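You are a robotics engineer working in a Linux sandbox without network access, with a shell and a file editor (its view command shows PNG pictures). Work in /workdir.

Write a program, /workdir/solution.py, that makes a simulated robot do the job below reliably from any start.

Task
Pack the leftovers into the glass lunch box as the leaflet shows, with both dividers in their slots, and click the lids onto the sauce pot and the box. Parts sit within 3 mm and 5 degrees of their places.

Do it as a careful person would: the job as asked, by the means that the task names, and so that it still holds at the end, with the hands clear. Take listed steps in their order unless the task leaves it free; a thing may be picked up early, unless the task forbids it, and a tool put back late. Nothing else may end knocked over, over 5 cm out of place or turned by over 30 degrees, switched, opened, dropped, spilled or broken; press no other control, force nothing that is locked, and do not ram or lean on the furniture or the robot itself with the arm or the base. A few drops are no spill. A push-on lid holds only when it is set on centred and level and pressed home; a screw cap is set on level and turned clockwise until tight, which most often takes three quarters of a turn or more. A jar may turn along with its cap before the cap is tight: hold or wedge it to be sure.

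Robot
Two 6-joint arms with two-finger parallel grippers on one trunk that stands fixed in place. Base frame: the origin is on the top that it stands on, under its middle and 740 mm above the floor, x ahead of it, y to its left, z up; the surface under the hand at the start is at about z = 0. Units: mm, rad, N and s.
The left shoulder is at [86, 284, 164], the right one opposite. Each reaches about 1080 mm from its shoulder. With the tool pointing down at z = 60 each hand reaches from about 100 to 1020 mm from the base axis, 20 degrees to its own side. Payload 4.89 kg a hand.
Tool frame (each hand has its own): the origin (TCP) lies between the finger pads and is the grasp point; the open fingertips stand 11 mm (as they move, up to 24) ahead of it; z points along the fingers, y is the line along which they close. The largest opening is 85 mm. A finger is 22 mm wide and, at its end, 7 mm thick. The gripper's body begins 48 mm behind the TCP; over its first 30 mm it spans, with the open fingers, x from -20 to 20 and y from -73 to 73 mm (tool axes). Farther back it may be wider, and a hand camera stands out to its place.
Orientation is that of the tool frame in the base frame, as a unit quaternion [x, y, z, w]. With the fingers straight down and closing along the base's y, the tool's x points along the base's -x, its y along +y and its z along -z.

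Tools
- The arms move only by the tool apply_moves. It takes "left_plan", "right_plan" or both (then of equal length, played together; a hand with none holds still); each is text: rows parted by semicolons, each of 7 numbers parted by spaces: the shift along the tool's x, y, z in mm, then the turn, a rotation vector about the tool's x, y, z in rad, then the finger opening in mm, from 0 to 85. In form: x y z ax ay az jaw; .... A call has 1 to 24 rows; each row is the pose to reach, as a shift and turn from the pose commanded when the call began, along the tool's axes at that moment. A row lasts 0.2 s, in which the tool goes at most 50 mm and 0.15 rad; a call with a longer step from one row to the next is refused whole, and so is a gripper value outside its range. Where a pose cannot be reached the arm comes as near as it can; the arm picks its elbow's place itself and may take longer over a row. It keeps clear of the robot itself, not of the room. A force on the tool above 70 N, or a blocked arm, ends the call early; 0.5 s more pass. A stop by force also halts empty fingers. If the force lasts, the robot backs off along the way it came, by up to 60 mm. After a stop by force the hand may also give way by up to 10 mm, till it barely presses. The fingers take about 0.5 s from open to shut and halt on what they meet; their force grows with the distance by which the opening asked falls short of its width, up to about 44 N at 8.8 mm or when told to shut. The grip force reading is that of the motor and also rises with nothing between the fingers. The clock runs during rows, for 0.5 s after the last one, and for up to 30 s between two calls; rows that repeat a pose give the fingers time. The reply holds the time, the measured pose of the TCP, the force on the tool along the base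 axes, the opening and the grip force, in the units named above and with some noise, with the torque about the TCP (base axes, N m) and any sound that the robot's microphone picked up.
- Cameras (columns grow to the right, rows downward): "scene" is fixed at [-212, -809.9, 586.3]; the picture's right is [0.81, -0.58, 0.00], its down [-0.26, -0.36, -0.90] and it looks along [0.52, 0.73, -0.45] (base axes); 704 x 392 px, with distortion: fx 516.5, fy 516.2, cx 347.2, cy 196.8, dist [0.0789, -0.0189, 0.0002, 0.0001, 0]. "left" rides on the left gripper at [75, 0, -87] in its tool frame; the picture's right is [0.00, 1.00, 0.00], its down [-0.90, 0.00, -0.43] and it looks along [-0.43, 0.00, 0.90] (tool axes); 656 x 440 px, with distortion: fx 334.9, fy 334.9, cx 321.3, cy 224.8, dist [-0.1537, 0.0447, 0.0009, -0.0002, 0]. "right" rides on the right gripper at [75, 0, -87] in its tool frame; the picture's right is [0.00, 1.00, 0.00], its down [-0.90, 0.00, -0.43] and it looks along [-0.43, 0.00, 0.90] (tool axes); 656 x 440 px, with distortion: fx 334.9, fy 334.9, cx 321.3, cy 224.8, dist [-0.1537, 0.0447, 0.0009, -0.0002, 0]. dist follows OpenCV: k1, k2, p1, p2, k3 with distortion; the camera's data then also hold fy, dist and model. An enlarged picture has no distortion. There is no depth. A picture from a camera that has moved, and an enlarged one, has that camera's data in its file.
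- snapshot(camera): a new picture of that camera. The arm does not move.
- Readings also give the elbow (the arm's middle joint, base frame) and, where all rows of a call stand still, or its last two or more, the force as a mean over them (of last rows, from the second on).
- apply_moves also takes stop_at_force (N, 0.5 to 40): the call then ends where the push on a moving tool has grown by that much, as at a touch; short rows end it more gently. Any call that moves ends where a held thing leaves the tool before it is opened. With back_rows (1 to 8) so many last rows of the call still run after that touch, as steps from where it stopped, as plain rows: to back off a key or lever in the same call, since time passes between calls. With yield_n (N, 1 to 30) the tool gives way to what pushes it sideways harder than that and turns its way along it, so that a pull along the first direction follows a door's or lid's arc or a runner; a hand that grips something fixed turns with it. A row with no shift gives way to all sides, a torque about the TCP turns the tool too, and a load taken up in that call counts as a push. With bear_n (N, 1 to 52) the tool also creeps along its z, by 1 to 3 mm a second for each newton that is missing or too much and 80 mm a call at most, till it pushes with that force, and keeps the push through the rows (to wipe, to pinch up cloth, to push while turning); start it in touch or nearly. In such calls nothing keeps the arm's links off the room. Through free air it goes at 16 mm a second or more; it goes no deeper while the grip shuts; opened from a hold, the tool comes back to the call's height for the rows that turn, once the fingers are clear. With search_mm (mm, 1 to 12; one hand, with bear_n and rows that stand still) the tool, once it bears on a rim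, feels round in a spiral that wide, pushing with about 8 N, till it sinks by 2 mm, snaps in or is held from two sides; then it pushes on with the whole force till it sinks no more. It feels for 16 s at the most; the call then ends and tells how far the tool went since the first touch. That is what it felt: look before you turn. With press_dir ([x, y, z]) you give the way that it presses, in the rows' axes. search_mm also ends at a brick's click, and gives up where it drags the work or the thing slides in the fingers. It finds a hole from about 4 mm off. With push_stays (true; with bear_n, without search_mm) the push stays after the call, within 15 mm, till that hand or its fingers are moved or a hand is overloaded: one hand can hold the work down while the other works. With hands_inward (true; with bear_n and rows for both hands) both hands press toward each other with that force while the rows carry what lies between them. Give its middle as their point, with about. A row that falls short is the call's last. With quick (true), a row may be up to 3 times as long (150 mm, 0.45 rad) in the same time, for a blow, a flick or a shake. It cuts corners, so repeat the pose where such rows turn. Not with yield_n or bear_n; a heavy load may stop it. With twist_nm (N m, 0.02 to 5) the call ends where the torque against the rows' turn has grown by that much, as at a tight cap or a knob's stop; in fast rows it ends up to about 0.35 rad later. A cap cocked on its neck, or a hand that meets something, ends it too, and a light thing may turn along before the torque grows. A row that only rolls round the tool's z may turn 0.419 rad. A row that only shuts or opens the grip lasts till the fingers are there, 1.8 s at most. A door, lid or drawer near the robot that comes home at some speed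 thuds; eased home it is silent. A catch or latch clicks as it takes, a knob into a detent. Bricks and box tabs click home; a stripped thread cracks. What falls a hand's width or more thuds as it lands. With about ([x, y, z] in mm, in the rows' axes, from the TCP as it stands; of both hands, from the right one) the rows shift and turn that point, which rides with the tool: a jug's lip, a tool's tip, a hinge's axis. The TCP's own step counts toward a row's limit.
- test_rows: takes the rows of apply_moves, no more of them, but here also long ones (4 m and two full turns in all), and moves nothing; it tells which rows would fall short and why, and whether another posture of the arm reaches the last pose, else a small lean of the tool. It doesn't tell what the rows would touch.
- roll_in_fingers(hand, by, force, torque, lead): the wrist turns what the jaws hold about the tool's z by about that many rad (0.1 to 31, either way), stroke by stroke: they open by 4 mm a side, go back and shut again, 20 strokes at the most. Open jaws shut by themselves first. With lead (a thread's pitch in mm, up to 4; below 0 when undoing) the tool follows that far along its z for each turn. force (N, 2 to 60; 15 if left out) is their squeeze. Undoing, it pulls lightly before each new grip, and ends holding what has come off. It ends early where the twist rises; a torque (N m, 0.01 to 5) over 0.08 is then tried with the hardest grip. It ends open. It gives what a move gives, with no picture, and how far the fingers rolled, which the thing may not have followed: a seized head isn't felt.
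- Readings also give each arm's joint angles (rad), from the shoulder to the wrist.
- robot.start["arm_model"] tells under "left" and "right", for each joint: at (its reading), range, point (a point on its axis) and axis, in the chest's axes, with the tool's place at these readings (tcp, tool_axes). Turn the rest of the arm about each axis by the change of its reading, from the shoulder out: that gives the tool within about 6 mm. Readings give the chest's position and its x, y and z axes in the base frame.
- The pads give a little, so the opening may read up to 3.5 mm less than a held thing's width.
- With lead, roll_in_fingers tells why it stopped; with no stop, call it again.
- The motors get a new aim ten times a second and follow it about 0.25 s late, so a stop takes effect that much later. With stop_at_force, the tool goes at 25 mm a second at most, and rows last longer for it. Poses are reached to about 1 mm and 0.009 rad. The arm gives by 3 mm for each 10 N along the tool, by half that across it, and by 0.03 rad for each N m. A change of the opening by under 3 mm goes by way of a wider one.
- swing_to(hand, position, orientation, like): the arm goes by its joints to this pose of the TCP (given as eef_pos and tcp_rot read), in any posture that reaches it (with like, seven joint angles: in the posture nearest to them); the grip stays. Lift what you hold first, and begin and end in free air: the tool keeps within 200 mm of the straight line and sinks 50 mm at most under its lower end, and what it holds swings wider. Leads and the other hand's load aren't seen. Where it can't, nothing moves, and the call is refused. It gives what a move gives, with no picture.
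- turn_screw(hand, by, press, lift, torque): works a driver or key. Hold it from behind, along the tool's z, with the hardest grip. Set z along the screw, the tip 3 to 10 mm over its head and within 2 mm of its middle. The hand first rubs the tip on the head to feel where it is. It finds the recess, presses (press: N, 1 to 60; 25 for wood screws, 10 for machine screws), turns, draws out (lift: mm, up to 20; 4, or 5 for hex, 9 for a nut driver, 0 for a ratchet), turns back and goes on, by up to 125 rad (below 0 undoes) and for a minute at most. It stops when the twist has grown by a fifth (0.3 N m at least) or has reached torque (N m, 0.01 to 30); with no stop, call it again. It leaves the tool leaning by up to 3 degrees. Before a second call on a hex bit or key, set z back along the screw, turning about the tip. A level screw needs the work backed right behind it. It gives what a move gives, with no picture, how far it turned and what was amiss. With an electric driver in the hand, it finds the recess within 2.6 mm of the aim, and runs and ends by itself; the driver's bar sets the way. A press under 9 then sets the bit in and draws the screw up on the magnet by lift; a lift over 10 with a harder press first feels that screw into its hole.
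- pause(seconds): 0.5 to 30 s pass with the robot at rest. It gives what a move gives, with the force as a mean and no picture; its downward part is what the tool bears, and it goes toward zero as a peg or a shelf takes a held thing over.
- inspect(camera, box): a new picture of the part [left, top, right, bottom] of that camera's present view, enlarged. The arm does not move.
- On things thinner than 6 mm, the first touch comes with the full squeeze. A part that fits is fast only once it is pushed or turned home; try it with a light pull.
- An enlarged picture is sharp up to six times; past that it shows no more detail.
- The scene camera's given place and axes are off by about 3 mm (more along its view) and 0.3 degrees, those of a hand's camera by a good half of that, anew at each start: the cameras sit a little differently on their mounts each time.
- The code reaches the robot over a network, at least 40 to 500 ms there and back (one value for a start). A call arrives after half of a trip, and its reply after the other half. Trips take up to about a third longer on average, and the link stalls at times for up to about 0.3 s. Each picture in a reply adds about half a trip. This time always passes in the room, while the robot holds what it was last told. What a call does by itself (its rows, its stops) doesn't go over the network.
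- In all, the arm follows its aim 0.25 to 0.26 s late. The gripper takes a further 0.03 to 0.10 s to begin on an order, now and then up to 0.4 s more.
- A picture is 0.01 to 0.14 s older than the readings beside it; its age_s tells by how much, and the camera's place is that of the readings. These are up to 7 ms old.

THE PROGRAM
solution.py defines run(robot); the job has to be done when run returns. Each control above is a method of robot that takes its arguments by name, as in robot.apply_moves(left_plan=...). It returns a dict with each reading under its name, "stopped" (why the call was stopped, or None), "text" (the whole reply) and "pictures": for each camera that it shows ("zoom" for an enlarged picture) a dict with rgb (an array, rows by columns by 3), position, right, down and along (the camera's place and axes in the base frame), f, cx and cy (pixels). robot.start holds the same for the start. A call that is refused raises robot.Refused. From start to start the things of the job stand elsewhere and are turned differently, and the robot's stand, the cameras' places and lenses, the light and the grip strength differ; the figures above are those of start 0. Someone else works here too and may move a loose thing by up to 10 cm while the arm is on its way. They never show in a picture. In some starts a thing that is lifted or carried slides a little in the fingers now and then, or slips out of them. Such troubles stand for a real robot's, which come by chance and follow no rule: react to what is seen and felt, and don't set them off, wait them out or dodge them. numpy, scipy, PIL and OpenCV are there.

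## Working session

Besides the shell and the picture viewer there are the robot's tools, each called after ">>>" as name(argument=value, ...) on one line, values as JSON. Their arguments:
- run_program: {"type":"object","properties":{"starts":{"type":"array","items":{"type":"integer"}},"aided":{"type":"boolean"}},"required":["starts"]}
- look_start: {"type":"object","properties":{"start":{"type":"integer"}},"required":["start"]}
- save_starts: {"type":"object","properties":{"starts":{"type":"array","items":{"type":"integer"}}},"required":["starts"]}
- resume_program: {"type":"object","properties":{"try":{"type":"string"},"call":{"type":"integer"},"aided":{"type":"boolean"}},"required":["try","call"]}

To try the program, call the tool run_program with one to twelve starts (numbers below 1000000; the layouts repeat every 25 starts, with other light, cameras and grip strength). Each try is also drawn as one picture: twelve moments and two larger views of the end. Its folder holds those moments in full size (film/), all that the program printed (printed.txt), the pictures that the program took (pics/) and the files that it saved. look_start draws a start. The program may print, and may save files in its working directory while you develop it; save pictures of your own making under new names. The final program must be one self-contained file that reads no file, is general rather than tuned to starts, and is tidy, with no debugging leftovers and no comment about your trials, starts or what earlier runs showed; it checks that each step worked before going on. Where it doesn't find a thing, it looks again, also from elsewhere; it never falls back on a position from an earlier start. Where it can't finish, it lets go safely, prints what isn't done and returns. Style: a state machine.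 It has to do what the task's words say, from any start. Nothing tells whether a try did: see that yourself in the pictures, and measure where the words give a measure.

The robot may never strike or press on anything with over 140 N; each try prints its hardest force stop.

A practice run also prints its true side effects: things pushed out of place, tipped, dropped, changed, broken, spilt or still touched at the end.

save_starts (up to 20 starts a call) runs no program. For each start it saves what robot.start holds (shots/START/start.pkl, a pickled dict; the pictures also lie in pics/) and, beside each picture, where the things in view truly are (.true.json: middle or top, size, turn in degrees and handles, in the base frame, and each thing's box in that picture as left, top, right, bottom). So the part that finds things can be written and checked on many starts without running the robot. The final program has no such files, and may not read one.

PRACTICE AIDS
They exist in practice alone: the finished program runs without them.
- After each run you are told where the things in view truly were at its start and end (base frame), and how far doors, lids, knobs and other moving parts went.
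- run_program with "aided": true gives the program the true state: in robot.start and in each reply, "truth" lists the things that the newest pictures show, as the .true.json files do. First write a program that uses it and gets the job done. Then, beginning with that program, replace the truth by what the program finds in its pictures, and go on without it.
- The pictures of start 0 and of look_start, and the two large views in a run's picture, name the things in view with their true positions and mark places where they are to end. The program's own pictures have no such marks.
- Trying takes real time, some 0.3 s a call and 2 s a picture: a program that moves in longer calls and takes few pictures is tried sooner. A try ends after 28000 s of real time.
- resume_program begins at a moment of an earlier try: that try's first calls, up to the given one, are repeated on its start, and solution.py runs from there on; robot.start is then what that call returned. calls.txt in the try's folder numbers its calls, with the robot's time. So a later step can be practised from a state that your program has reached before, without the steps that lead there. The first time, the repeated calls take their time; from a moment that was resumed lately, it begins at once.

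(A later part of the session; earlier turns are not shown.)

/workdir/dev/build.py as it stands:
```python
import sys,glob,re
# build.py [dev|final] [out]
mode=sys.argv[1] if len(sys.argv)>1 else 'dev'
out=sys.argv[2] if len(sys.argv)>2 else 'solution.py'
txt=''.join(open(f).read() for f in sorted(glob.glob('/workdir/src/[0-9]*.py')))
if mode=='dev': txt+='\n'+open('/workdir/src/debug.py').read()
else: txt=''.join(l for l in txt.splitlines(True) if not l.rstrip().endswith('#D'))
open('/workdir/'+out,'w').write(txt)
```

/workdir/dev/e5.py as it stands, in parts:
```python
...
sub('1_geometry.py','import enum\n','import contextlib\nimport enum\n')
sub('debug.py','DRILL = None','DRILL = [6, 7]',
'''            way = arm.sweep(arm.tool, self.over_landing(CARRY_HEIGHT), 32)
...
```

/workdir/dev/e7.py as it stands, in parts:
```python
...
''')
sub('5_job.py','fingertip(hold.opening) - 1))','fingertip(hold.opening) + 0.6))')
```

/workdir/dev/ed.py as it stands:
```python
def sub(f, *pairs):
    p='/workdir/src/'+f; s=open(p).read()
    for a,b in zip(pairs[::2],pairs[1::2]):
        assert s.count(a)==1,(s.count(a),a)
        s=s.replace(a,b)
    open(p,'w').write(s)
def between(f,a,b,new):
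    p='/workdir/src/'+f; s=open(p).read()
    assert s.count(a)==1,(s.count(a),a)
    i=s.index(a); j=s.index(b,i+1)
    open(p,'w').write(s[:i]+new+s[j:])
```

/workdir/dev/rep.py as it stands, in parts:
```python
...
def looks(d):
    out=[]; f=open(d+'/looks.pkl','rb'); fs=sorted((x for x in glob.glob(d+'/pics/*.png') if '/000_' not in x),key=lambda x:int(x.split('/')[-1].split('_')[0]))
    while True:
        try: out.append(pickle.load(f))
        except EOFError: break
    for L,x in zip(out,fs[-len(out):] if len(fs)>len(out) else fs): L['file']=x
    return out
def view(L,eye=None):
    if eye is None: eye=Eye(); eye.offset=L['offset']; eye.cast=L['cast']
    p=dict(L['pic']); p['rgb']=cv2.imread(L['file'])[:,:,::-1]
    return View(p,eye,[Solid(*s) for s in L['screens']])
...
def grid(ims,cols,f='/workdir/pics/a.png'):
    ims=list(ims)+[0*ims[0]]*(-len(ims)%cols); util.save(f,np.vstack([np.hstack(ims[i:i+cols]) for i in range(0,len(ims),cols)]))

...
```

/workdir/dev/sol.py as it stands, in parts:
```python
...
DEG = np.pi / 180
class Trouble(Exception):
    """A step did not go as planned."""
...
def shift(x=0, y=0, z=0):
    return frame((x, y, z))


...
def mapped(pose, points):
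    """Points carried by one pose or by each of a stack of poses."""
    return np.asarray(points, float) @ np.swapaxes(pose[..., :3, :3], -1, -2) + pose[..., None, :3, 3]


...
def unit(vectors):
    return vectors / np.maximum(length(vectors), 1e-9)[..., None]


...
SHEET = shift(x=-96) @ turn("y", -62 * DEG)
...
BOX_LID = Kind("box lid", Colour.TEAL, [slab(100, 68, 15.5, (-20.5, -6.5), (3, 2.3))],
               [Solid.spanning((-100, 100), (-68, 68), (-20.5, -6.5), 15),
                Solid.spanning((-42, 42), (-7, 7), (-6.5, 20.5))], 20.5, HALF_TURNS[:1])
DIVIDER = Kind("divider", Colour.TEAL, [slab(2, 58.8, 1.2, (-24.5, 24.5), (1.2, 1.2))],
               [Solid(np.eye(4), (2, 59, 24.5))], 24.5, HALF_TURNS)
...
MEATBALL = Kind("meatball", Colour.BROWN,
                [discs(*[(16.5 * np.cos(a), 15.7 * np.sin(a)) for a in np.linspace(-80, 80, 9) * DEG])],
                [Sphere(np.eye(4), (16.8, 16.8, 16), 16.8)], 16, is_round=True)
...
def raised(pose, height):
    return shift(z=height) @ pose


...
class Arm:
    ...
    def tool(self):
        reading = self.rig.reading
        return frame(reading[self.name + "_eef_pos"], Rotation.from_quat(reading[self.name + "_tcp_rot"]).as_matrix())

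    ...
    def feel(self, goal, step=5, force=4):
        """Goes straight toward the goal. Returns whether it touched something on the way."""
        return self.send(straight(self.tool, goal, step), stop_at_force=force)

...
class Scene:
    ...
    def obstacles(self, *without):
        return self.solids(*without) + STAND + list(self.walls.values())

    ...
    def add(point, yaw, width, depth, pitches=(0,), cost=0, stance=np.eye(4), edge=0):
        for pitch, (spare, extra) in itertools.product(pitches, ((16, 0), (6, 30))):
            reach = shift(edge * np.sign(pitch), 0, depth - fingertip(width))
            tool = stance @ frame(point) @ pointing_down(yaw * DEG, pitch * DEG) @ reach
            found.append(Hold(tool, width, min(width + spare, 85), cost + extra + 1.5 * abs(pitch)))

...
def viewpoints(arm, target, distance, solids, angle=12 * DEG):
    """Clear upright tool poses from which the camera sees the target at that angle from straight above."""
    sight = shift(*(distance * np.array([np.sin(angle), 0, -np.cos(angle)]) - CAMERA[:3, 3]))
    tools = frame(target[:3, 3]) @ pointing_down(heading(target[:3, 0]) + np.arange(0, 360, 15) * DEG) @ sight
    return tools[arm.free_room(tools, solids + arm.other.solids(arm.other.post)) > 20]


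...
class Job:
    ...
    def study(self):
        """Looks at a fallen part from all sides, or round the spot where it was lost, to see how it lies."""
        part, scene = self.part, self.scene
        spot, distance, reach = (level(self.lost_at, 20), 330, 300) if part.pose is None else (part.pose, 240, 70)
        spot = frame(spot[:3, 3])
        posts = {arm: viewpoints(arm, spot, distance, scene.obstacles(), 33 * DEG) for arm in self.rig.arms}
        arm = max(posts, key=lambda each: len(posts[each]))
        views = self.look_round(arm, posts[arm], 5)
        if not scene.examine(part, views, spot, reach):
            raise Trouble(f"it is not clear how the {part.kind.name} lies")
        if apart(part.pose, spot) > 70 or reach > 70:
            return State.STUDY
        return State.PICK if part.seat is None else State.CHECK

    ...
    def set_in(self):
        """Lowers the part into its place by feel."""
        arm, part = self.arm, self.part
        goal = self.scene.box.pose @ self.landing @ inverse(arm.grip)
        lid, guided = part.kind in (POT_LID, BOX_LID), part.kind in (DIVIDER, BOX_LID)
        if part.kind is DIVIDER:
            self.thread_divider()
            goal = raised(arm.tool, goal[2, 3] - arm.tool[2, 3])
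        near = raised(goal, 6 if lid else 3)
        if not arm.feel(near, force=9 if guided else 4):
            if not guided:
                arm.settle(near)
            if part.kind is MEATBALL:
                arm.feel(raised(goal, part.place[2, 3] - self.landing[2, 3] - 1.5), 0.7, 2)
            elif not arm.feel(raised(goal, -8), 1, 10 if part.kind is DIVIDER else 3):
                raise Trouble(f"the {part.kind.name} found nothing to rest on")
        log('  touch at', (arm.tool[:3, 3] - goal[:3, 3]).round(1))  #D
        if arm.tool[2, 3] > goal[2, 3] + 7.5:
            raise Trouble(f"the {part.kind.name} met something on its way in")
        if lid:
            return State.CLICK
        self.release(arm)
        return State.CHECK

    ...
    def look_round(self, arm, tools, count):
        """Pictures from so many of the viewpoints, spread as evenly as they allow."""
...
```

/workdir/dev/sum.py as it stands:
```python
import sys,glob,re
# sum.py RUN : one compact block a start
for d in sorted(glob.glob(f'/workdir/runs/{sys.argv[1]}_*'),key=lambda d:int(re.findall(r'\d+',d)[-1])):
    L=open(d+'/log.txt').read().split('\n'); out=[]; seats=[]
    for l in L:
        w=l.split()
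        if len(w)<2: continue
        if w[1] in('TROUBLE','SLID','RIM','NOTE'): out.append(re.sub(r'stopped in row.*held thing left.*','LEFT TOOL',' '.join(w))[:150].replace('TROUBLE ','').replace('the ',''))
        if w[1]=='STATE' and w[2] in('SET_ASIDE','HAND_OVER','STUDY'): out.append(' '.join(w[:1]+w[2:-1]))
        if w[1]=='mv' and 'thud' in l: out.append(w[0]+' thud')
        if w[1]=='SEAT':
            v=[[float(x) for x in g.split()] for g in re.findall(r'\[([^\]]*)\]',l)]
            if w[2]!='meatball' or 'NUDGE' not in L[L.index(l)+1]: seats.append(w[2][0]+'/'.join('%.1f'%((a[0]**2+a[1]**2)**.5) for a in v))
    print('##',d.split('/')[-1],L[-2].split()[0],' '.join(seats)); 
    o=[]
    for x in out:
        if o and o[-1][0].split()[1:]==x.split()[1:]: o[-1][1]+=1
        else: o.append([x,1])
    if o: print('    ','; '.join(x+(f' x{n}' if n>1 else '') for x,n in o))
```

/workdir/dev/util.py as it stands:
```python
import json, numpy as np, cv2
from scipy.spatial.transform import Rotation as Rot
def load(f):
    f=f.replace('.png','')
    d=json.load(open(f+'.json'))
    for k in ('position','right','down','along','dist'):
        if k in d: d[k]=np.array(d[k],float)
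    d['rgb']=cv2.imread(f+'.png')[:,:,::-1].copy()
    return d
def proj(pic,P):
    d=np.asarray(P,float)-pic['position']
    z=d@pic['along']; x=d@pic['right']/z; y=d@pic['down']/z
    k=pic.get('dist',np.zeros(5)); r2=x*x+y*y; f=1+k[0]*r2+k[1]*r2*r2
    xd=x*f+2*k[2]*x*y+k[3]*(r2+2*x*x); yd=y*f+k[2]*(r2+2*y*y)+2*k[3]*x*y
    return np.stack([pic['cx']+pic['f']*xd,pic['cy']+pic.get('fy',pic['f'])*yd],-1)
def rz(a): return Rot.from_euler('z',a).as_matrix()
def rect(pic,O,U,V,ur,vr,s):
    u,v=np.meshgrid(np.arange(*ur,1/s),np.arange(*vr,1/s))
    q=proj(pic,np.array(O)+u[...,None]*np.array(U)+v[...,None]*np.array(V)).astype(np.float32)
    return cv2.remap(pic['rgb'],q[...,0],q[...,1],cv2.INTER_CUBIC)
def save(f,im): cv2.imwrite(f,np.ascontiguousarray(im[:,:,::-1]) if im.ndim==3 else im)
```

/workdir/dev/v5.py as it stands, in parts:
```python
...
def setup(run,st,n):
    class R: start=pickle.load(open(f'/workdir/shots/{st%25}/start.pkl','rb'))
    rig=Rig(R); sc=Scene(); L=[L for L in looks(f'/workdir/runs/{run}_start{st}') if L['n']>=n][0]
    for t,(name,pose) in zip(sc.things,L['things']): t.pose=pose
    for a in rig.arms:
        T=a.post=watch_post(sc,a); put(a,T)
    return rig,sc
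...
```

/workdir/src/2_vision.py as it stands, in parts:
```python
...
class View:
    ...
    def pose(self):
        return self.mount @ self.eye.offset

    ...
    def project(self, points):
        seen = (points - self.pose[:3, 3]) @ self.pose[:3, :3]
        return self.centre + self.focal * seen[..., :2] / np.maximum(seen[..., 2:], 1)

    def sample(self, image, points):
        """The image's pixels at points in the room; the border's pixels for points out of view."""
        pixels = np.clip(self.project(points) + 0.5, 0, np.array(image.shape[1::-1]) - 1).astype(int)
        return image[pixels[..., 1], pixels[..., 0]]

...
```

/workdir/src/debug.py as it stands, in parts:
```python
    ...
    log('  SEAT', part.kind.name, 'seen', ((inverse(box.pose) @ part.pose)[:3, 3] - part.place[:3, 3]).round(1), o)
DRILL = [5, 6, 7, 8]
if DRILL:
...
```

```bash
cd /workdir/dev; cat > e8.py <<'EOF'
from ed import *
sub('5_job.py',
'''            elif not arm.feel(raised(goal, -8), 1, 10 if part.kind is DIVIDER else 3):
                raise Trouble(f"the {part.kind.name} found nothing to rest on")
''','''            else:
                arm.feel(raised(goal, -8), 1, 10 if part.kind is DIVIDER else 3)
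                if arm.tool[2, 3] < goal[2, 3] - 4.2:
                    raise Trouble(f"the {part.kind.name} found nothing to rest on")
''',
'''        if arm.tool[2, 3] > goal[2, 3] + 7.5:''','''        if arm.tool[2, 3] > goal[2, 3] + (7.5 if part.kind in (MEATBALL, BOX_LID) else 4.5):''',
'''        posts = {arm: viewpoints(arm, spot, distance, scene.obstacles(), 33 * DEG) for arm in self.rig.arms}
        arm = max(posts, key=lambda each: len(posts[each]))
        views = self.look_round(arm, posts[arm], 5)
''','''        for farther, angle in ((0, 33), (70, 42), (160, 42)):
            arm, posts = max(((arm, viewpoints(arm, spot, distance + farther, scene.obstacles(), angle * DEG))
                              for arm in self.rig.arms), key=lambda choice: len(choice[1]))
            if len(posts) > 5:
                break
        views = self.look_round(arm, posts, 5)
''')
sub('debug.py','DRILL = [5, 6, 7, 8]','DRILL = None')
EOF
python3 e8.py; cd ..; python3 dev/build.py dev dev/sol.py; python3 dev/build.py dev; cd dev; cat > w9.py <<'EOF'
from v5 import *
rig,sc=setup('021',7,70)
for spot in ((136,265),(102,247),(90,100),(560,500),(150,560),(80,-260),(520,0),(560,-480)):
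    print(spot,[[len(viewpoints(a,shift(*spot,20),240+f,sc.obstacles(),an*DEG)) for a in rig.arms] for f,an in ((0,33),(70,42),(160,42))])
EOF
python3 w9.py
```

```text
(136, 265) [[6, 0], [10, 11], [10, 8]]
(102, 247) [[8, 0], [11, 9], [10, 9]]
(90, 100) [[14, 4], [12, 8], [11, 10]]
(560, 500) [[22, 0], [22, 0], [22, 0]]
(150, 560) [[6, 0], [9, 1], [10, 2]]
(80, -260) [[0, 5], [6, 9], [8, 8]]
(520, 0) [[12, 12], [13, 13], [14, 14]]
(560, -480) [[0, 22], [0, 22], [0, 22]]
```

>>> run_program(starts=[14,27,37,35,36,38,39,50,51,52,53,54], aided=true)

```text
start 14: the program ran to its end; ended at 669 s after 368 calls; force stops 0; side effects: none; picture: runs/022_start14/film.png
truly, at the start (base frame, mm): glass lunch box middle [351.0, 88.0, 30.0], turned -88.0 degrees; divider middle [290.0, 287.0, 31.0], turned -92.0 degrees; divider middle [289.0, 239.0, 31.0], turned -92.0 degrees; meatball middle [440.0, 298.0, 16.0], turned -48.0 degrees; meatball middle [450.0, 550.0, 16.0], turned 157.0 degrees; meatball middle [518.0, 397.0, 16.0], turned 36.0 degrees; cornbread middle [462.0, 214.0, 17.0], turned 15.0 degrees; sauce pot middle [188.0, 126.0, 18.0], turned 177.0 degrees; sauce pot lid middle [474.0, 69.0, 6.0], turned 104.0 degrees; lunch box lid middle [170.0, -152.0, 21.0], turned 60.0 degrees; leaflet middle [626.0, 83.0, 133.0], turned -92.0 degrees; supper plate middle [360.0, 442.0, 10.0], turned -90.0 degrees; drying block middle [289.0, 263.0, 12.0], turned -92.0 degrees
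truly, at the end (base frame, mm): glass lunch box middle [352.0, 90.0, 30.0], turned -88.0 degrees; divider middle [352.0, 59.0, 31.0], turned -88.0 degrees; divider middle [351.0, 121.0, 31.0], turned -88.0 degrees; meatball middle [349.0, 152.0, 22.0], turned -60.0 degrees; meatball middle [311.0, 152.0, 22.0], turned 18.0 degrees; meatball middle [387.0, 153.0, 22.0], turned -28.0 degrees; cornbread middle [352.0, 91.0, 23.0], turned -88.0 degrees; sauce pot middle [353.0, 28.0, 24.0], turned 160.0 degrees; sauce pot lid middle [353.0, 28.0, 41.0], turned 47.0 degrees; lunch box lid middle [352.0, 90.0, 70.0], turned 92.0 degrees; supper plate middle [360.0, 442.0, 10.0], turned -90.0 degrees; drying block middle [290.0, 264.0, 12.0], turned -92.0 degrees
setbacks 0

start 27: the program ran to its end; ended at 580 s after 372 calls; force stops 0; side effects: none; picture: runs/022_start27/film.png
truly, at the start (base frame, mm): glass lunch box middle [363.0, -159.0, 30.0], turned -88.0 degrees; divider middle [287.0, 113.0, 31.0], turned -118.0 degrees; divider middle [265.0, 71.0, 31.0], turned -118.0 degrees; meatball middle [435.0, 182.0, 16.0], turned 118.0 degrees; meatball middle [293.0, 373.0, 21.0], turned 169.0 degrees; meatball middle [424.0, 517.0, 16.0], turned 23.0 degrees; cornbread middle [505.0, 296.0, 17.0], turned -19.0 degrees; sauce pot middle [205.0, -91.0, 18.0], turned -43.0 degrees; sauce pot lid middle [423.0, 63.0, 6.0], turned 124.0 degrees; lunch box lid middle [255.0, -437.0, 21.0], turned 43.0 degrees; leaflet middle [618.0, -6.0, 133.0], turned -89.0 degrees; supper plate middle [360.0, 342.0, 10.0], turned -90.0 degrees; drying block middle [276.0, 92.0, 12.0], turned -118.0 degrees
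truly, at the end (base frame, mm): glass lunch box middle [364.0, -159.0, 30.0], turned -87.0 degrees; divider middle [362.0, -127.0, 31.0], turned -87.0 degrees; divider middle [365.0, -189.0, 31.0], turned -87.0 degrees; meatball middle [361.0, -97.0, 22.0], turned 142.0 degrees; meatball middle [322.0, -99.0, 22.0], turned 113.0 degrees; meatball middle [400.0, -94.0, 22.0], turned 90.0 degrees; cornbread middle [365.0, -159.0, 23.0], turned -87.0 degrees; sauce pot middle [368.0, -222.0, 24.0], turned -58.0 degrees; sauce pot lid middle [368.0, -222.0, 41.0], turned 143.0 degrees; lunch box lid middle [364.0, -159.0, 70.0], turned 93.0 degrees; supper plate middle [360.0, 342.0, 10.0], turned -90.0 degrees; drying block middle [277.0, 94.0, 12.0], turned -118.0 degrees; leaflet middle [618.0, -6.0, 133.0], turned -89.0 degrees
setbacks 0

start 37: the program ran to its end; ended at 698 s after 398 calls; force stops 0; side effects: none; picture: runs/022_start37/film.png
truly, at the start (base frame, mm): glass lunch box middle [198.0, -113.0, 30.0], turned -63.0 degrees; divider middle [386.0, 141.0, 31.0], turned -89.0 degrees; divider middle [387.0, 93.0, 31.0], turned -89.0 degrees; meatball middle [497.0, 222.0, 16.0], turned 167.0 degrees; meatball middle [556.0, 304.0, 16.0], turned 142.0 degrees; meatball middle [317.0, 262.0, 16.0], turned 179.0 degrees; cornbread middle [220.0, 223.0, 17.0], turned 71.0 degrees; sauce pot middle [439.0, -243.0, 18.0], turned -31.0 degrees; sauce pot lid middle [230.0, 108.0, 6.0], turned 84.0 degrees; lunch box lid middle [423.0, -402.0, 21.0], turned 9.0 degrees; leaflet middle [632.0, 5.0, 133.0], turned -90.0 degrees; supper plate middle [360.0, 392.0, 10.0], turned -90.0 degrees; drying block middle [386.0, 117.0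, 12.0], turned -89.0 degrees
truly, at the end (base frame, mm): glass lunch box middle [196.0, -112.0, 30.0], turned -63.0 degrees; divider middle [210.0, -139.0, 31.0], turned -63.0 degrees; divider middle [182.0, -84.0, 31.0], turned -63.0 degrees; meatball middle [202.0, -39.0, 22.0], turned 113.0 degrees; meatball middle [134.0, -74.0, 22.0], turned 29.0 degrees; meatball middle [169.0, -56.0, 22.0], turned 124.0 degrees; cornbread middle [197.0, -112.0, 23.0], turned 117.0 degrees; sauce pot middle [224.0, -169.0, 24.0], turned 12.0 degrees; sauce pot lid middle [224.0, -169.0, 41.0], turned 127.0 degrees; lunch box lid middle [196.0, -112.0, 70.0], turned 117.0 degrees; drying block middle [386.0, 116.0, 12.0], turned -89.0 degrees; supper plate middle [360.0, 392.0, 10.0], turned -90.0 degrees; leaflet middle [632.0, 5.0, 133.0], turned -90.0 degrees
setbacks 0

start 35: the program ran to its end; ended at 599 s after 334 calls; force stops 0; side effects: none; picture: runs/022_start35/film.png
truly, at the start (base frame, mm): glass lunch box middle [205.0, -11.0, 30.0], turned -55.0 degrees; divider middle [228.0, 197.0, 31.0], turned -76.0 degrees; divider middle [240.0, 151.0, 31.0], turned -76.0 degrees; meatball middle [275.0, 293.0, 16.0], turned 0.0 degrees; meatball middle [469.0, 316.0, 16.0], turned -79.0 degrees; meatball middle [427.0, 150.0, 16.0], turned -16.0 degrees; cornbread middle [393.0, -21.0, 17.0], turned 26.0 degrees; sauce pot middle [133.0, -169.0, 18.0], turned 4.0 degrees; sauce pot lid middle [441.0, -151.0, 6.0], turned -179.0 degrees; lunch box lid middle [390.0, -298.0, 21.0], turned -163.0 degrees; leaflet middle [632.0, -9.0, 133.0], turned -89.0 degrees; supper plate middle [360.0, 392.0, 10.0], turned -90.0 degrees
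truly, at the end (base frame, mm): glass lunch box middle [204.0, -11.0, 30.0], turned -56.0 degrees; divider middle [222.0, -36.0, 31.0], turned -56.0 degrees; divider middle [187.0, 15.0, 31.0], turned -56.0 degrees; meatball middle [138.0, 20.0, 22.0], turned 59.0 degrees; meatball middle [171.0, 40.0, 22.0], turned -172.0 degrees; meatball middle [201.0, 62.0, 22.0], turned 20.0 degrees; cornbread middle [204.0, -11.0, 23.0], turned -56.0 degrees; sauce pot middle [238.0, -62.0, 24.0], turned 16.0 degrees; sauce pot lid middle [238.0, -62.0, 41.0], turned -115.0 degrees; lunch box lid middle [204.0, -11.0, 70.0], turned -56.0 degrees; supper plate middle [360.0, 392.0, 10.0], turned -90.0 degrees; drying block middle [234.0, 174.0, 12.0], turned -76.0 degrees
setbacks 0

start 36: the program ran to its end; ended at 637 s after 446 calls; force stops 0; side effects: none; picture: runs/022_start36/film.png
truly, at the start (base frame, mm): glass lunch box middle [377.0, -1.0, 30.0], turned 91.0 degrees; divider middle [219.0, 291.0, 31.0], turned -76.0 degrees; divider middle [231.0, 244.0, 31.0], turned -76.0 degrees; meatball middle [251.0, 604.0, 16.0], turned 71.0 degrees; meatball middle [292.0, 135.0, 16.0], turned -115.0 degrees; meatball middle [394.0, 545.0, 16.0], turned 24.0 degrees; cornbread middle [543.0, 340.0, 17.0], turned -133.0 degrees; sauce pot middle [143.0, 22.0, 18.0], turned 5.0 degrees; sauce pot lid middle [240.0, -37.0, 6.0], turned 81.0 degrees; lunch box lid middle [324.0, -300.0, 21.0], turned 160.0 degrees; leaflet middle [567.0, 61.0, 133.0], turned -88.0 degrees; supper plate middle [310.0, 442.0, 10.0], turned -90.0 degrees
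truly, at the end (base frame, mm): glass lunch box middle [379.0, 1.0, 30.0], turned 91.0 degrees; divider middle [380.0, -29.0, 31.0], turned -89.0 degrees; divider middle [378.0, 33.0, 31.0], turned -89.0 degrees; meatball middle [378.0, 66.0, 22.0], turned -14.0 degrees; meatball middle [340.0, 64.0, 22.0], turned 167.0 degrees; meatball middle [417.0, 64.0, 22.0], turned -92.0 degrees; cornbread middle [379.0, 1.0, 23.0], turned -89.0 degrees; sauce pot middle [380.0, -61.0, 24.0], turned -40.0 degrees; sauce pot lid middle [380.0, -61.0, 41.0], turned 66.0 degrees; lunch box lid middle [379.0, 1.0, 70.0], turned -89.0 degrees; supper plate middle [310.0, 442.0, 10.0], turned -90.0 degrees; drying block middle [224.0, 269.0, 12.0], turned -76.0 degrees; leaflet middle [567.0, 61.0, 133.0], turned -88.0 degrees
setbacks 2

start 38: the program ran to its end; ended at 548 s after 352 calls; force stops 0; side effects: none; picture: runs/022_start38/film.png
truly, at the start (base frame, mm): glass lunch box middle [290.0, 3.0, 30.0], turned -162.0 degrees; divider middle [356.0, 185.0, 31.0], turned -76.0 degrees; divider middle [368.0, 138.0, 31.0], turned -76.0 degrees; meatball middle [149.0, 179.0, 16.0], turned -93.0 degrees; meatball middle [138.0, 88.0, 16.0], turned -94.0 degrees; meatball middle [467.0, 112.0, 16.0], turned 104.0 degrees; cornbread middle [554.0, 308.0, 17.0], turned -1.0 degrees; sauce pot middle [478.0, -103.0, 18.0], turned -87.0 degrees; sauce pot lid middle [421.0, -191.0, 6.0], turned 87.0 degrees; lunch box lid middle [444.0, -337.0, 21.0], turned 176.0 degrees; leaflet middle [624.0, -15.0, 133.0], turned -90.0 degrees; supper plate middle [360.0, 342.0, 10.0], turned -90.0 degrees
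truly, at the end (base frame, mm): glass lunch box middle [291.0, 3.0, 30.0], turned -162.0 degrees; divider middle [262.0, -7.0, 31.0], turned 18.0 degrees; divider middle [320.0, 14.0, 31.0], turned -162.0 degrees; meatball middle [338.0, 58.0, 22.0], turned 86.0 degrees; meatball middle [361.0, -14.0, 22.0], turned -127.0 degrees; meatball middle [350.0, 23.0, 22.0], turned 71.0 degrees; cornbread middle [291.0, 4.0, 23.0], turned 19.0 degrees; sauce pot middle [233.0, -16.0, 24.0], turned -60.0 degrees; sauce pot lid middle [233.0, -16.0, 41.0], turned 30.0 degrees; lunch box lid middle [291.0, 3.0, 70.0], turned -162.0 degrees; supper plate middle [360.0, 342.0, 10.0], turned -90.0 degrees; drying block middle [362.0, 161.0, 12.0], turned -76.0 degrees
setbacks 1

start 39: the program ran to its end; ended at 520 s after 327 calls; force stops 0; side effects: none; picture: runs/022_start39/film.png
truly, at the start (base frame, mm): glass lunch box middle [351.0, 88.0, 30.0], turned -88.0 degrees; divider middle [290.0, 287.0, 31.0], turned -92.0 degrees; divider middle [289.0, 239.0, 31.0], turned -92.0 degrees; meatball middle [440.0, 298.0, 16.0], turned -48.0 degrees; meatball middle [450.0, 550.0, 16.0], turned 157.0 degrees; meatball middle [518.0, 397.0, 16.0], turned 36.0 degrees; cornbread middle [462.0, 214.0, 17.0], turned 15.0 degrees; sauce pot middle [188.0, 126.0, 18.0], turned 177.0 degrees; sauce pot lid middle [474.0, 69.0, 6.0], turned 104.0 degrees; lunch box lid middle [170.0, -152.0, 21.0], turned 60.0 degrees; leaflet middle [626.0, 83.0, 133.0], turned -92.0 degrees; supper plate middle [360.0, 442.0, 10.0], turned -90.0 degrees; drying block middle [289.0, 263.0, 12.0], turned -92.0 degrees
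truly, at the end (base frame, mm): glass lunch box middle [352.0, 88.0, 30.0], turned -87.0 degrees; divider middle [354.0, 57.0, 31.0], turned -87.0 degrees; divider middle [350.0, 119.0, 31.0], turned -87.0 degrees; meatball middle [349.0, 148.0, 22.0], turned -61.0 degrees; meatball middle [311.0, 149.0, 22.0], turned -164.0 degrees; meatball middle [387.0, 151.0, 22.0], turned -43.0 degrees; cornbread middle [352.0, 88.0, 23.0], turned -88.0 degrees; sauce pot middle [355.0, 25.0, 24.0], turned 159.0 degrees; sauce pot lid middle [355.0, 25.0, 41.0], turned 52.0 degrees; lunch box lid middle [352.0, 88.0, 70.0], turned 92.0 degrees; supper plate middle [360.0, 442.0, 10.0], turned -90.0 degrees; drying block middle [290.0, 262.0, 12.0], turned -91.0 degrees
setbacks 0

start 50: the program ran to its end; ended at 767 s after 418 calls; force stops 0; side effects: none; picture: runs/022_start50/film.png
truly, at the start (base frame, mm): glass lunch box middle [368.0, -19.0, 30.0], turned 43.0 degrees; divider middle [281.0, 190.0, 31.0], turned -71.0 degrees; divider middle [297.0, 145.0, 31.0], turned -71.0 degrees; meatball middle [125.0, 235.0, 16.0], turned -66.0 degrees; meatball middle [460.0, 130.0, 16.0], turned -84.0 degrees; meatball middle [497.0, 367.0, 21.0], turned 16.0 degrees; cornbread middle [233.0, 447.0, 17.0], turned -37.0 degrees; sauce pot middle [135.0, -124.0, 18.0], turned 157.0 degrees; sauce pot lid middle [436.0, -231.0, 6.0], turned 102.0 degrees; lunch box lid middle [444.0, -378.0, 21.0], turned 161.0 degrees; leaflet middle [614.0, 10.0, 133.0], turned -93.0 degrees; supper plate middle [420.0, 370.0, 10.0], turned -82.0 degrees
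truly, at the end (base frame, mm): glass lunch box middle [368.0, -19.0, 30.0], turned 44.0 degrees; divider middle [345.0, -40.0, 31.0], turned -136.0 degrees; divider middle [390.0, 3.0, 31.0], turned 44.0 degrees; meatball middle [386.0, 53.0, 22.0], turned 158.0 degrees; meatball middle [440.0, -4.0, 22.0], turned -149.0 degrees; meatball middle [413.0, 22.0, 22.0], turned -26.0 degrees; cornbread middle [367.0, -20.0, 23.0], turned 44.0 degrees; sauce pot middle [323.0, -63.0, 24.0], turned 94.0 degrees; sauce pot lid middle [323.0, -63.0, 41.0], turned 139.0 degrees; lunch box lid middle [368.0, -19.0, 70.0], turned -136.0 degrees; supper plate middle [420.0, 370.0, 10.0], turned -82.0 degrees; drying block middle [289.0, 167.0, 12.0], turned -71.0 degrees
setbacks 1

start 51: the program ran to its end; ended at 487 s after 317 calls; force stops 0; side effects: none; picture: runs/022_start51/film.png
truly, at the start (base frame, mm): glass lunch box middle [384.0, 38.0, 30.0], turned 13.0 degrees; divider middle [233.0, 230.0, 31.0], turned -89.0 degrees; divider middle [234.0, 182.0, 31.0], turned -89.0 degrees; meatball middle [509.0, 404.0, 21.0], turned -94.0 degrees; meatball middle [499.0, 537.0, 16.0], turned -8.0 degrees; meatball middle [441.0, 453.0, 21.0], turned -13.0 degrees; cornbread middle [166.0, 61.0, 17.0], turned 170.0 degrees; sauce pot middle [216.0, -104.0, 18.0], turned 115.0 degrees; sauce pot lid middle [329.0, -101.0, 6.0], turned -177.0 degrees; lunch box lid middle [265.0, -301.0, 21.0], turned -49.0 degrees; leaflet middle [620.0, -10.0, 133.0], turned -90.0 degrees; supper plate middle [445.0, 385.0, 10.0], turned -93.0 degrees
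truly, at the end (base frame, mm): glass lunch box middle [384.0, 37.0, 30.0], turned 14.0 degrees; divider middle [354.0, 30.0, 31.0], turned 14.0 degrees; divider middle [414.0, 46.0, 31.0], turned -166.0 degrees; meatball middle [454.0, 16.0, 22.0], turned -98.0 degrees; meatball middle [436.0, 90.0, 22.0], turned -59.0 degrees; meatball middle [443.0, 53.0, 22.0], turned -44.0 degrees; cornbread middle [384.0, 38.0, 23.0], turned -166.0 degrees; sauce pot middle [324.0, 22.0, 24.0], turned 35.0 degrees; sauce pot lid middle [324.0, 22.0, 41.0], turned 141.0 degrees; lunch box lid middle [384.0, 37.0, 70.0], turned 14.0 degrees; supper plate middle [445.0, 385.0, 10.0], turned -93.0 degrees; drying block middle [234.0, 207.0, 12.0], turned -89.0 degrees
setbacks 0

start 52: the program ran to its end; ended at 618 s after 377 calls; force stops 0; side effects: none; picture: runs/022_start52/film.png
truly, at the start (base frame, mm): glass lunch box middle [363.0, -159.0, 30.0], turned -88.0 degrees; divider middle [287.0, 113.0, 31.0], turned -118.0 degrees; divider middle [265.0, 71.0, 31.0], turned -118.0 degrees; meatball middle [435.0, 182.0, 16.0], turned 118.0 degrees; meatball middle [293.0, 373.0, 21.0], turned 169.0 degrees; meatball middle [424.0, 517.0, 16.0], turned 23.0 degrees; cornbread middle [505.0, 296.0, 17.0], turned -19.0 degrees; sauce pot middle [205.0, -91.0, 18.0], turned -43.0 degrees; sauce pot lid middle [423.0, 63.0, 6.0], turned 124.0 degrees; lunch box lid middle [255.0, -437.0, 21.0], turned 43.0 degrees; leaflet middle [618.0, -6.0, 133.0], turned -89.0 degrees; supper plate middle [360.0, 342.0, 10.0], turned -90.0 degrees
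truly, at the end (base frame, mm): glass lunch box middle [364.0, -158.0, 30.0], turned -87.0 degrees; divider middle [362.0, -126.0, 31.0], turned -87.0 degrees; divider middle [366.0, -189.0, 31.0], turned -87.0 degrees; meatball middle [361.0, -95.0, 22.0], turned 119.0 degrees; meatball middle [399.0, -92.0, 22.0], turned 116.0 degrees; meatball middle [323.0, -98.0, 22.0], turned -9.0 degrees; cornbread middle [364.0, -158.0, 23.0], turned -87.0 degrees; sauce pot middle [368.0, -221.0, 24.0], turned -149.0 degrees; sauce pot lid middle [368.0, -221.0, 41.0], turned 46.0 degrees; lunch box lid middle [364.0, -158.0, 70.0], turned 93.0 degrees; supper plate middle [360.0, 342.0, 10.0], turned -90.0 degrees; drying block middle [277.0, 93.0, 12.0], turned -118.0 degrees; leaflet middle [618.0, -6.0, 133.0], turned -89.0 degrees
setbacks 1

start 53: the program ran to its end; ended at 504 s after 311 calls; force stops 0; side effects: none; picture: runs/022_start53/film.png
truly, at the start (base frame, mm): glass lunch box middle [187.0, 76.0, 30.0], turned 9.0 degrees; divider middle [271.0, 250.0, 31.0], turned -81.0 degrees; divider middle [279.0, 203.0, 31.0], turned -81.0 degrees; meatball middle [515.0, 325.0, 16.0], turned -65.0 degrees; meatball middle [453.0, 325.0, 16.0], turned 145.0 degrees; meatball middle [433.0, 103.0, 16.0], turned -55.0 degrees; cornbread middle [553.0, 419.0, 17.0], turned -34.0 degrees; sauce pot middle [213.0, -180.0, 18.0], turned -50.0 degrees; sauce pot lid middle [343.0, -21.0, 6.0], turned -29.0 degrees; lunch box lid middle [488.0, -265.0, 21.0], turned 164.0 degrees; leaflet middle [605.0, 61.0, 133.0], turned -92.0 degrees; drying block middle [275.0, 226.0, 12.0], turned -81.0 degrees; supper plate middle [360.0, 442.0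, 10.0], turned -90.0 degrees
truly, at the end (base frame, mm): glass lunch box middle [190.0, 75.0, 30.0], turned 10.0 degrees; divider middle [159.0, 70.0, 31.0], turned -170.0 degrees; divider middle [221.0, 81.0, 31.0], turned 10.0 degrees; meatball middle [258.0, 47.0, 22.0], turned -170.0 degrees; meatball middle [252.0, 86.0, 22.0], turned 76.0 degrees; meatball middle [245.0, 124.0, 22.0], turned -2.0 degrees; cornbread middle [191.0, 76.0, 23.0], turned -170.0 degrees; sauce pot middle [128.0, 65.0, 24.0], turned 48.0 degrees; lunch box lid middle [190.0, 75.0, 70.0], turned -170.0 degrees; supper plate middle [360.0, 442.0, 10.0], turned -90.0 degrees; drying block middle [275.0, 227.0, 12.0], turned -81.0 degrees
setbacks 0

start 54: the program ran to its end; ended at 582 s after 340 calls; force stops 0; side effects: none; picture: runs/022_start54/film.png
truly, at the start (base frame, mm): glass lunch box middle [290.0, -130.0, 30.0], turned 170.0 degrees; divider middle [251.0, 124.0, 31.0], turned -85.0 degrees; divider middle [255.0, 76.0, 31.0], turned -85.0 degrees; meatball middle [328.0, 228.0, 21.0], turned 86.0 degrees; meatball middle [414.0, 149.0, 16.0], turned -165.0 degrees; meatball middle [449.0, 304.0, 16.0], turned 111.0 degrees; sauce pot lid middle [399.0, 21.0, 6.0], turned -46.0 degrees; lunch box lid middle [343.0, -386.0, 21.0], turned -12.0 degrees; leaflet middle [576.0, -10.0, 133.0], turned -90.0 degrees; supper plate middle [310.0, 292.0, 10.0], turned -90.0 degrees
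truly, at the end (base frame, mm): glass lunch box middle [290.0, -132.0, 30.0], turned 169.0 degrees; divider middle [320.0, -138.0, 31.0], turned 169.0 degrees; divider middle [259.0, -126.0, 31.0], turned 169.0 degrees; meatball middle [221.0, -158.0, 22.0], turned -36.0 degrees; meatball middle [230.0, -119.0, 22.0], turned 132.0 degrees; meatball middle [236.0, -82.0, 22.0], turned 127.0 degrees; cornbread middle [291.0, -131.0, 23.0], turned 169.0 degrees; sauce pot middle [351.0, -146.0, 24.0], turned -142.0 degrees; sauce pot lid middle [351.0, -146.0, 41.0], turned -82.0 degrees; lunch box lid middle [290.0, -132.0, 70.0], turned -11.0 degrees; supper plate middle [310.0, 292.0, 10.0], turned -90.0 degrees; drying block middle [253.0, 101.0, 12.0], turned -85.0 degrees; leaflet middle [576.0, -10.0, 133.0], turned -90.0 degrees
setbacks 0
```

```bash
cd /workdir; python3 dev/sum.py 022 | cut -c1-900
```

```text
## 022_start14 368 d0.2/0.5 d0.6/0.5 m0.8/0.4 m1.1/1.4 m0.4/1.0 c0.6/1.0 s0.4/1.0 p2.2/0.5 p0.4/1.7 m0.9/0.4 m1.2/1.4 m0.4/1.0 c0.5/1.0 p0.4/1.7 b0.0/0.0
     54 SLID [0.446 0.805 4.277 0. 0.005 0.003]; 245 SLID [-0.024 -0.444 3.435 0. 0.001 0. ]; 314 NOTE adjust 66 0.0 [64.4 -1.1 27.1] 180; 351 SLID [ 0.121 0.403 5.723 -0.002 0.002 -0.002]
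## 022_start27 372 d0.4/0.1 d0.2/0.1 m0.3/0.3 m0.5/0.7 m0.9/0.4 c1.0/1.0 s1.0/0.8 p1.3/1.8 m0.9/0.5 m0.5/1.0 m1.2/0.4 c0.9/1.0 p1.3/1.8 b0.0/0.0
     163 SET_ASIDE meatball
## 022_start35 334 d0.5/0.4 d0.6/0.6 d0.9/0.6 m0.8/0.4 m0.6/1.3 m2.1/2.2 c0.3/0.0 s0.1/0.2 p0.9/0.8 m0.4/1.1 m0.4/1.1 m2.2/2.2 c0.6/0.0 p1.0/0.8 b0.0/0.0
## 022_start36 446 d1.3/1.5 d0.8/1.1 m1.0/1.3 m18.5/18.5 m0.4/0.6 m3.5/3.9 m1.0/1.5 c0.7/1.0 s1.1/1.9 p0.4/1.2 m1.0/0.6 m1.3/0.6 m1.3/1.5 c0.6/1.0 p0.4/1.2 b0.0/0.0
     102 fingers missed meatball; 203 NOTE adjust 40 8 [-64.2 20.1 22.8] -155; 270 NOTE adjust 37 8 [-61.8 -1.6 22.8] -134; 298 LEFT TOOL; 315 STUDY cornbread; 344 SLID [ 0.132 -0.061 4.048 -0. 0.001 0. ]
## 022_start37 398 d2.3/1.1 d0.1/0.4 m0.9/0.4 m1.0/0.2 m2.9/2.8 m3.5/2.9 m2.1/1.7 m0.9/0.5 c0.9/0.0 s0.5/1.4 p1.4/1.5 m0.9/0.7 m1.3/0.2 m0.9/1.4 c0.5/1.4 p1.8/1.5 b0.0/0.0
     216 NOTE adjust 37 8 [-62.5 -0. 22.8] -134; 231 NOTE adjust 37 8 [-62.5 -0. 22.8] 134; 253 NOTE adjust 37 8 [-61.4 -0. 22.8] 137
## 022_start38 352 d0.5/1.5 d1.3/0.6 m1.4/1.1 m1.2/1.4 m0.5/0.9 c0.5/1.4 s0.9/1.5 p1.7/2.5 m1.6/1.0 m1.6/0.4 m0.8/0.9 c0.7/1.4 p1.5/2.5 b0.0/0.0
     138 meatball is not where it was
## 022_start39 327 d0.7/1.1 d0.1/1.0 m0.9/1.1 m1.1/0.9 m1.5/2.6 c0.4/0.0 s0.1/0.4 p0.9/0.7 m1.0/0.9 m1.0/1.4 m1.4/2.6 c0.3/0.0 p0.9/0.7 b0.0/0.0
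## 022_start50 418 d2.3/0.9 d2.0/0.3 m0.6/0.5 m0.8/0.5 m1.2/1.4 c1.0/0.0 s0.8/1.7 p2.2/2.4 p0.8/0.6 m0.5/1.2 m0.6/1.5 m1.4/1.4 c0.5/0.0 p1.0/0.6 b0.0/0.0
     85 RIM 0; 87 RIM 1.3; 105 meatball is not where it was; 272 SET_ASIDE cornbread; 370 NOTE adjust 66 0.0 [60.3 -0. 27.1] 0
## 022_start51 317 d1.4/0.2 d0.8/0.2 m0.8/0.5 m1.2/1.5 m1.6/1.9 c0.6/1.0 s0.5/0.7 p1.1/0.7 m0.3/0.9 m1.0/2.3 m1.6/1.9 c0.7/1.0 p1.0/0.7 b0.0/0.0
## 022_start52 377 d0.5/0.1 d0.6/0.9 m0.4/1.2 m0.8/1.2 m0.2/0.4 c0.3/0.0 s0.2/0.9 p0.8/0.9 m0.3/0.8 m1.0/1.0 m0.0/0.4 c0.4/0.0 p0.8/0.9 b0.0/0.0
     74 SLID [-1.513 1.622 2.891 0.001 0.001 0.001]; 96 SET_ASIDE meatball; 265 sauce pot is not where it was
## 022_start53 311 d0.2/0.4 d0.5/0.6 m0.7/1.2 m1.2/1.3 m0.2/0.9 c1.1/1.4 s0.3/0.5 p0.1/0.5 m1.2/0.3 m1.5/1.0 m0.5/0.9 c1.3/1.4 p0.3/0.5 b0.0/0.0
     71 SLID [ 0.152 0.187 4.874 -0. 0.001 0. ]
## 022_start54 340 d1.4/0.7 d0.2/0.6 m0.1/0.2 m0.6/0.3 m1.1/1.7 c1.5/1.0 s0.9/1.1 p1.9/2.1 m0.5/1.2 m0.4/0.3 m1.2/1.7 c1.2/1.0 p1.8/2.1 b0.0/0.0
     55 RIM 0; 58 RIM 1.3; 86 RIM 0; 89 RIM 1.3
```

View /workdir/runs/022_start53/film.png

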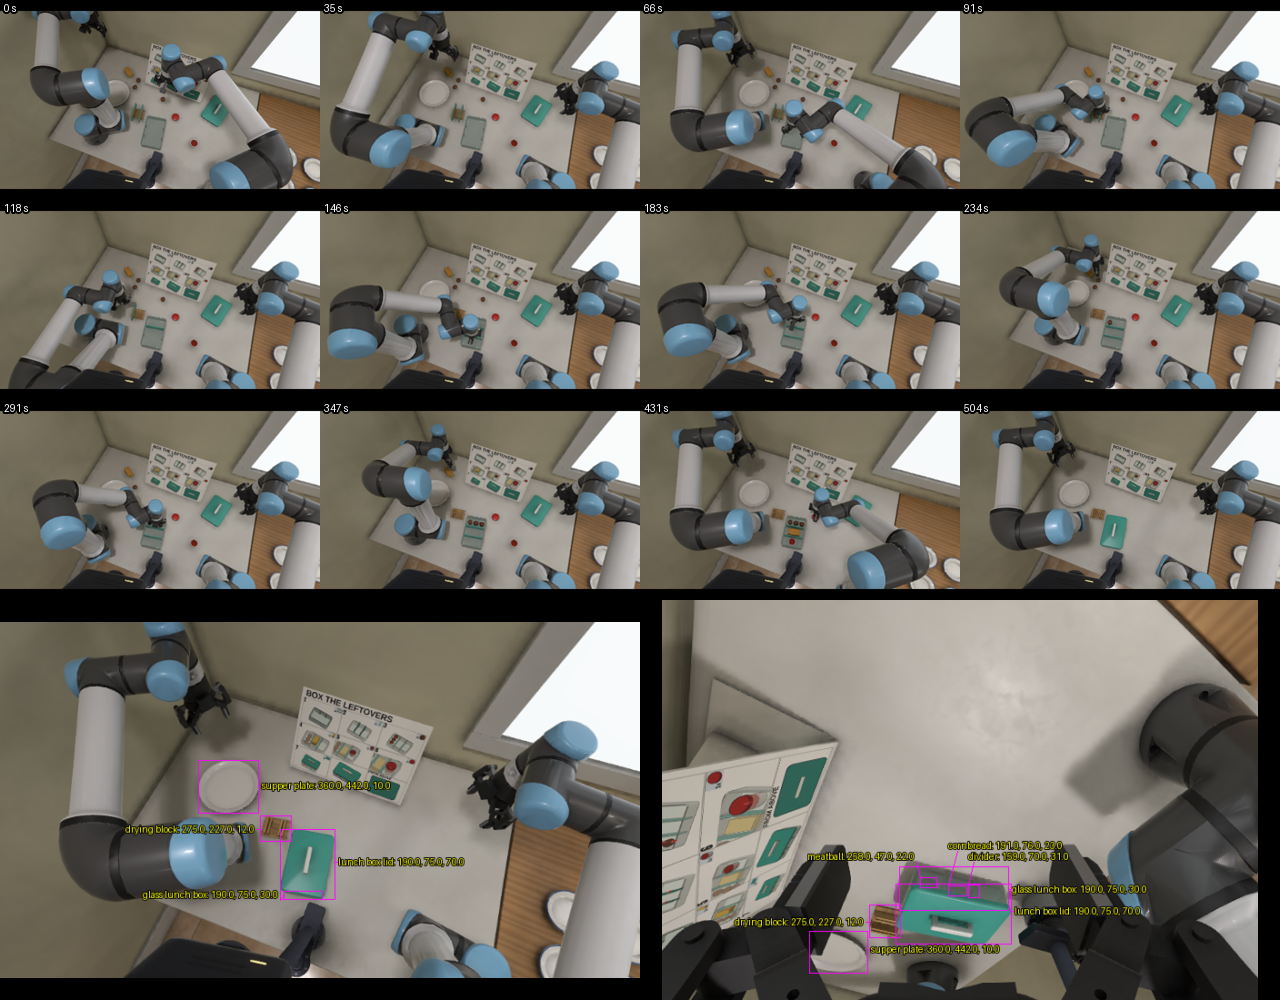

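View /workdir/start0/pics/000_scene.png

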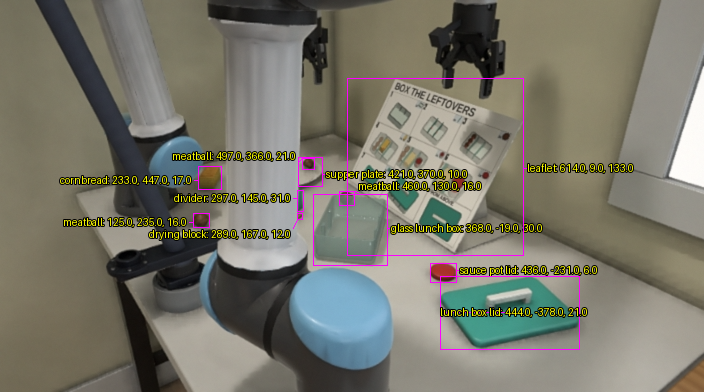

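```bash
cd /workdir; ls pics | head -60 | tr '\n' ' '; cd dev; cat > x1.py <<'EOF'
from rep import *
ims=[]; seen=set()
for d in sorted(glob.glob('/workdir/runs/022_*')+glob.glob('/workdir/runs/017_*')):
    st=int(d.split('start')[1])%25
    if st in seen: continue
    seen.add(st); Ls=looks(d); pose=Ls[15]['things'][0][1]@SHEET
    g=mapped(pose,np.stack(np.meshgrid(np.arange(300,0,-1.4),np.arange(212,-212,-1.4),[0],indexing='ij'),-1)[:,:,0])
    vs=[view(L) for L in Ls[:14]]; v=max(vs,key=lambda v:v.sample(v.clear,g).mean()*(unit(v.pose[:3,3]-g.mean((0,1)))@pose[:3,2]))
    ims.append(np.clip(cv2.remap(v.rgb,v.project(g).astype(np.float32),None,cv2.INTER_LINEAR)*1.2,0,255).astype(np.uint8))
grid(ims,4)
EOF
python3 x1.py
```

```text
a.png b.png m.png m1.png m2.png panel4.png panel5.png panel6.png scenes0.png scenes1.png 
```

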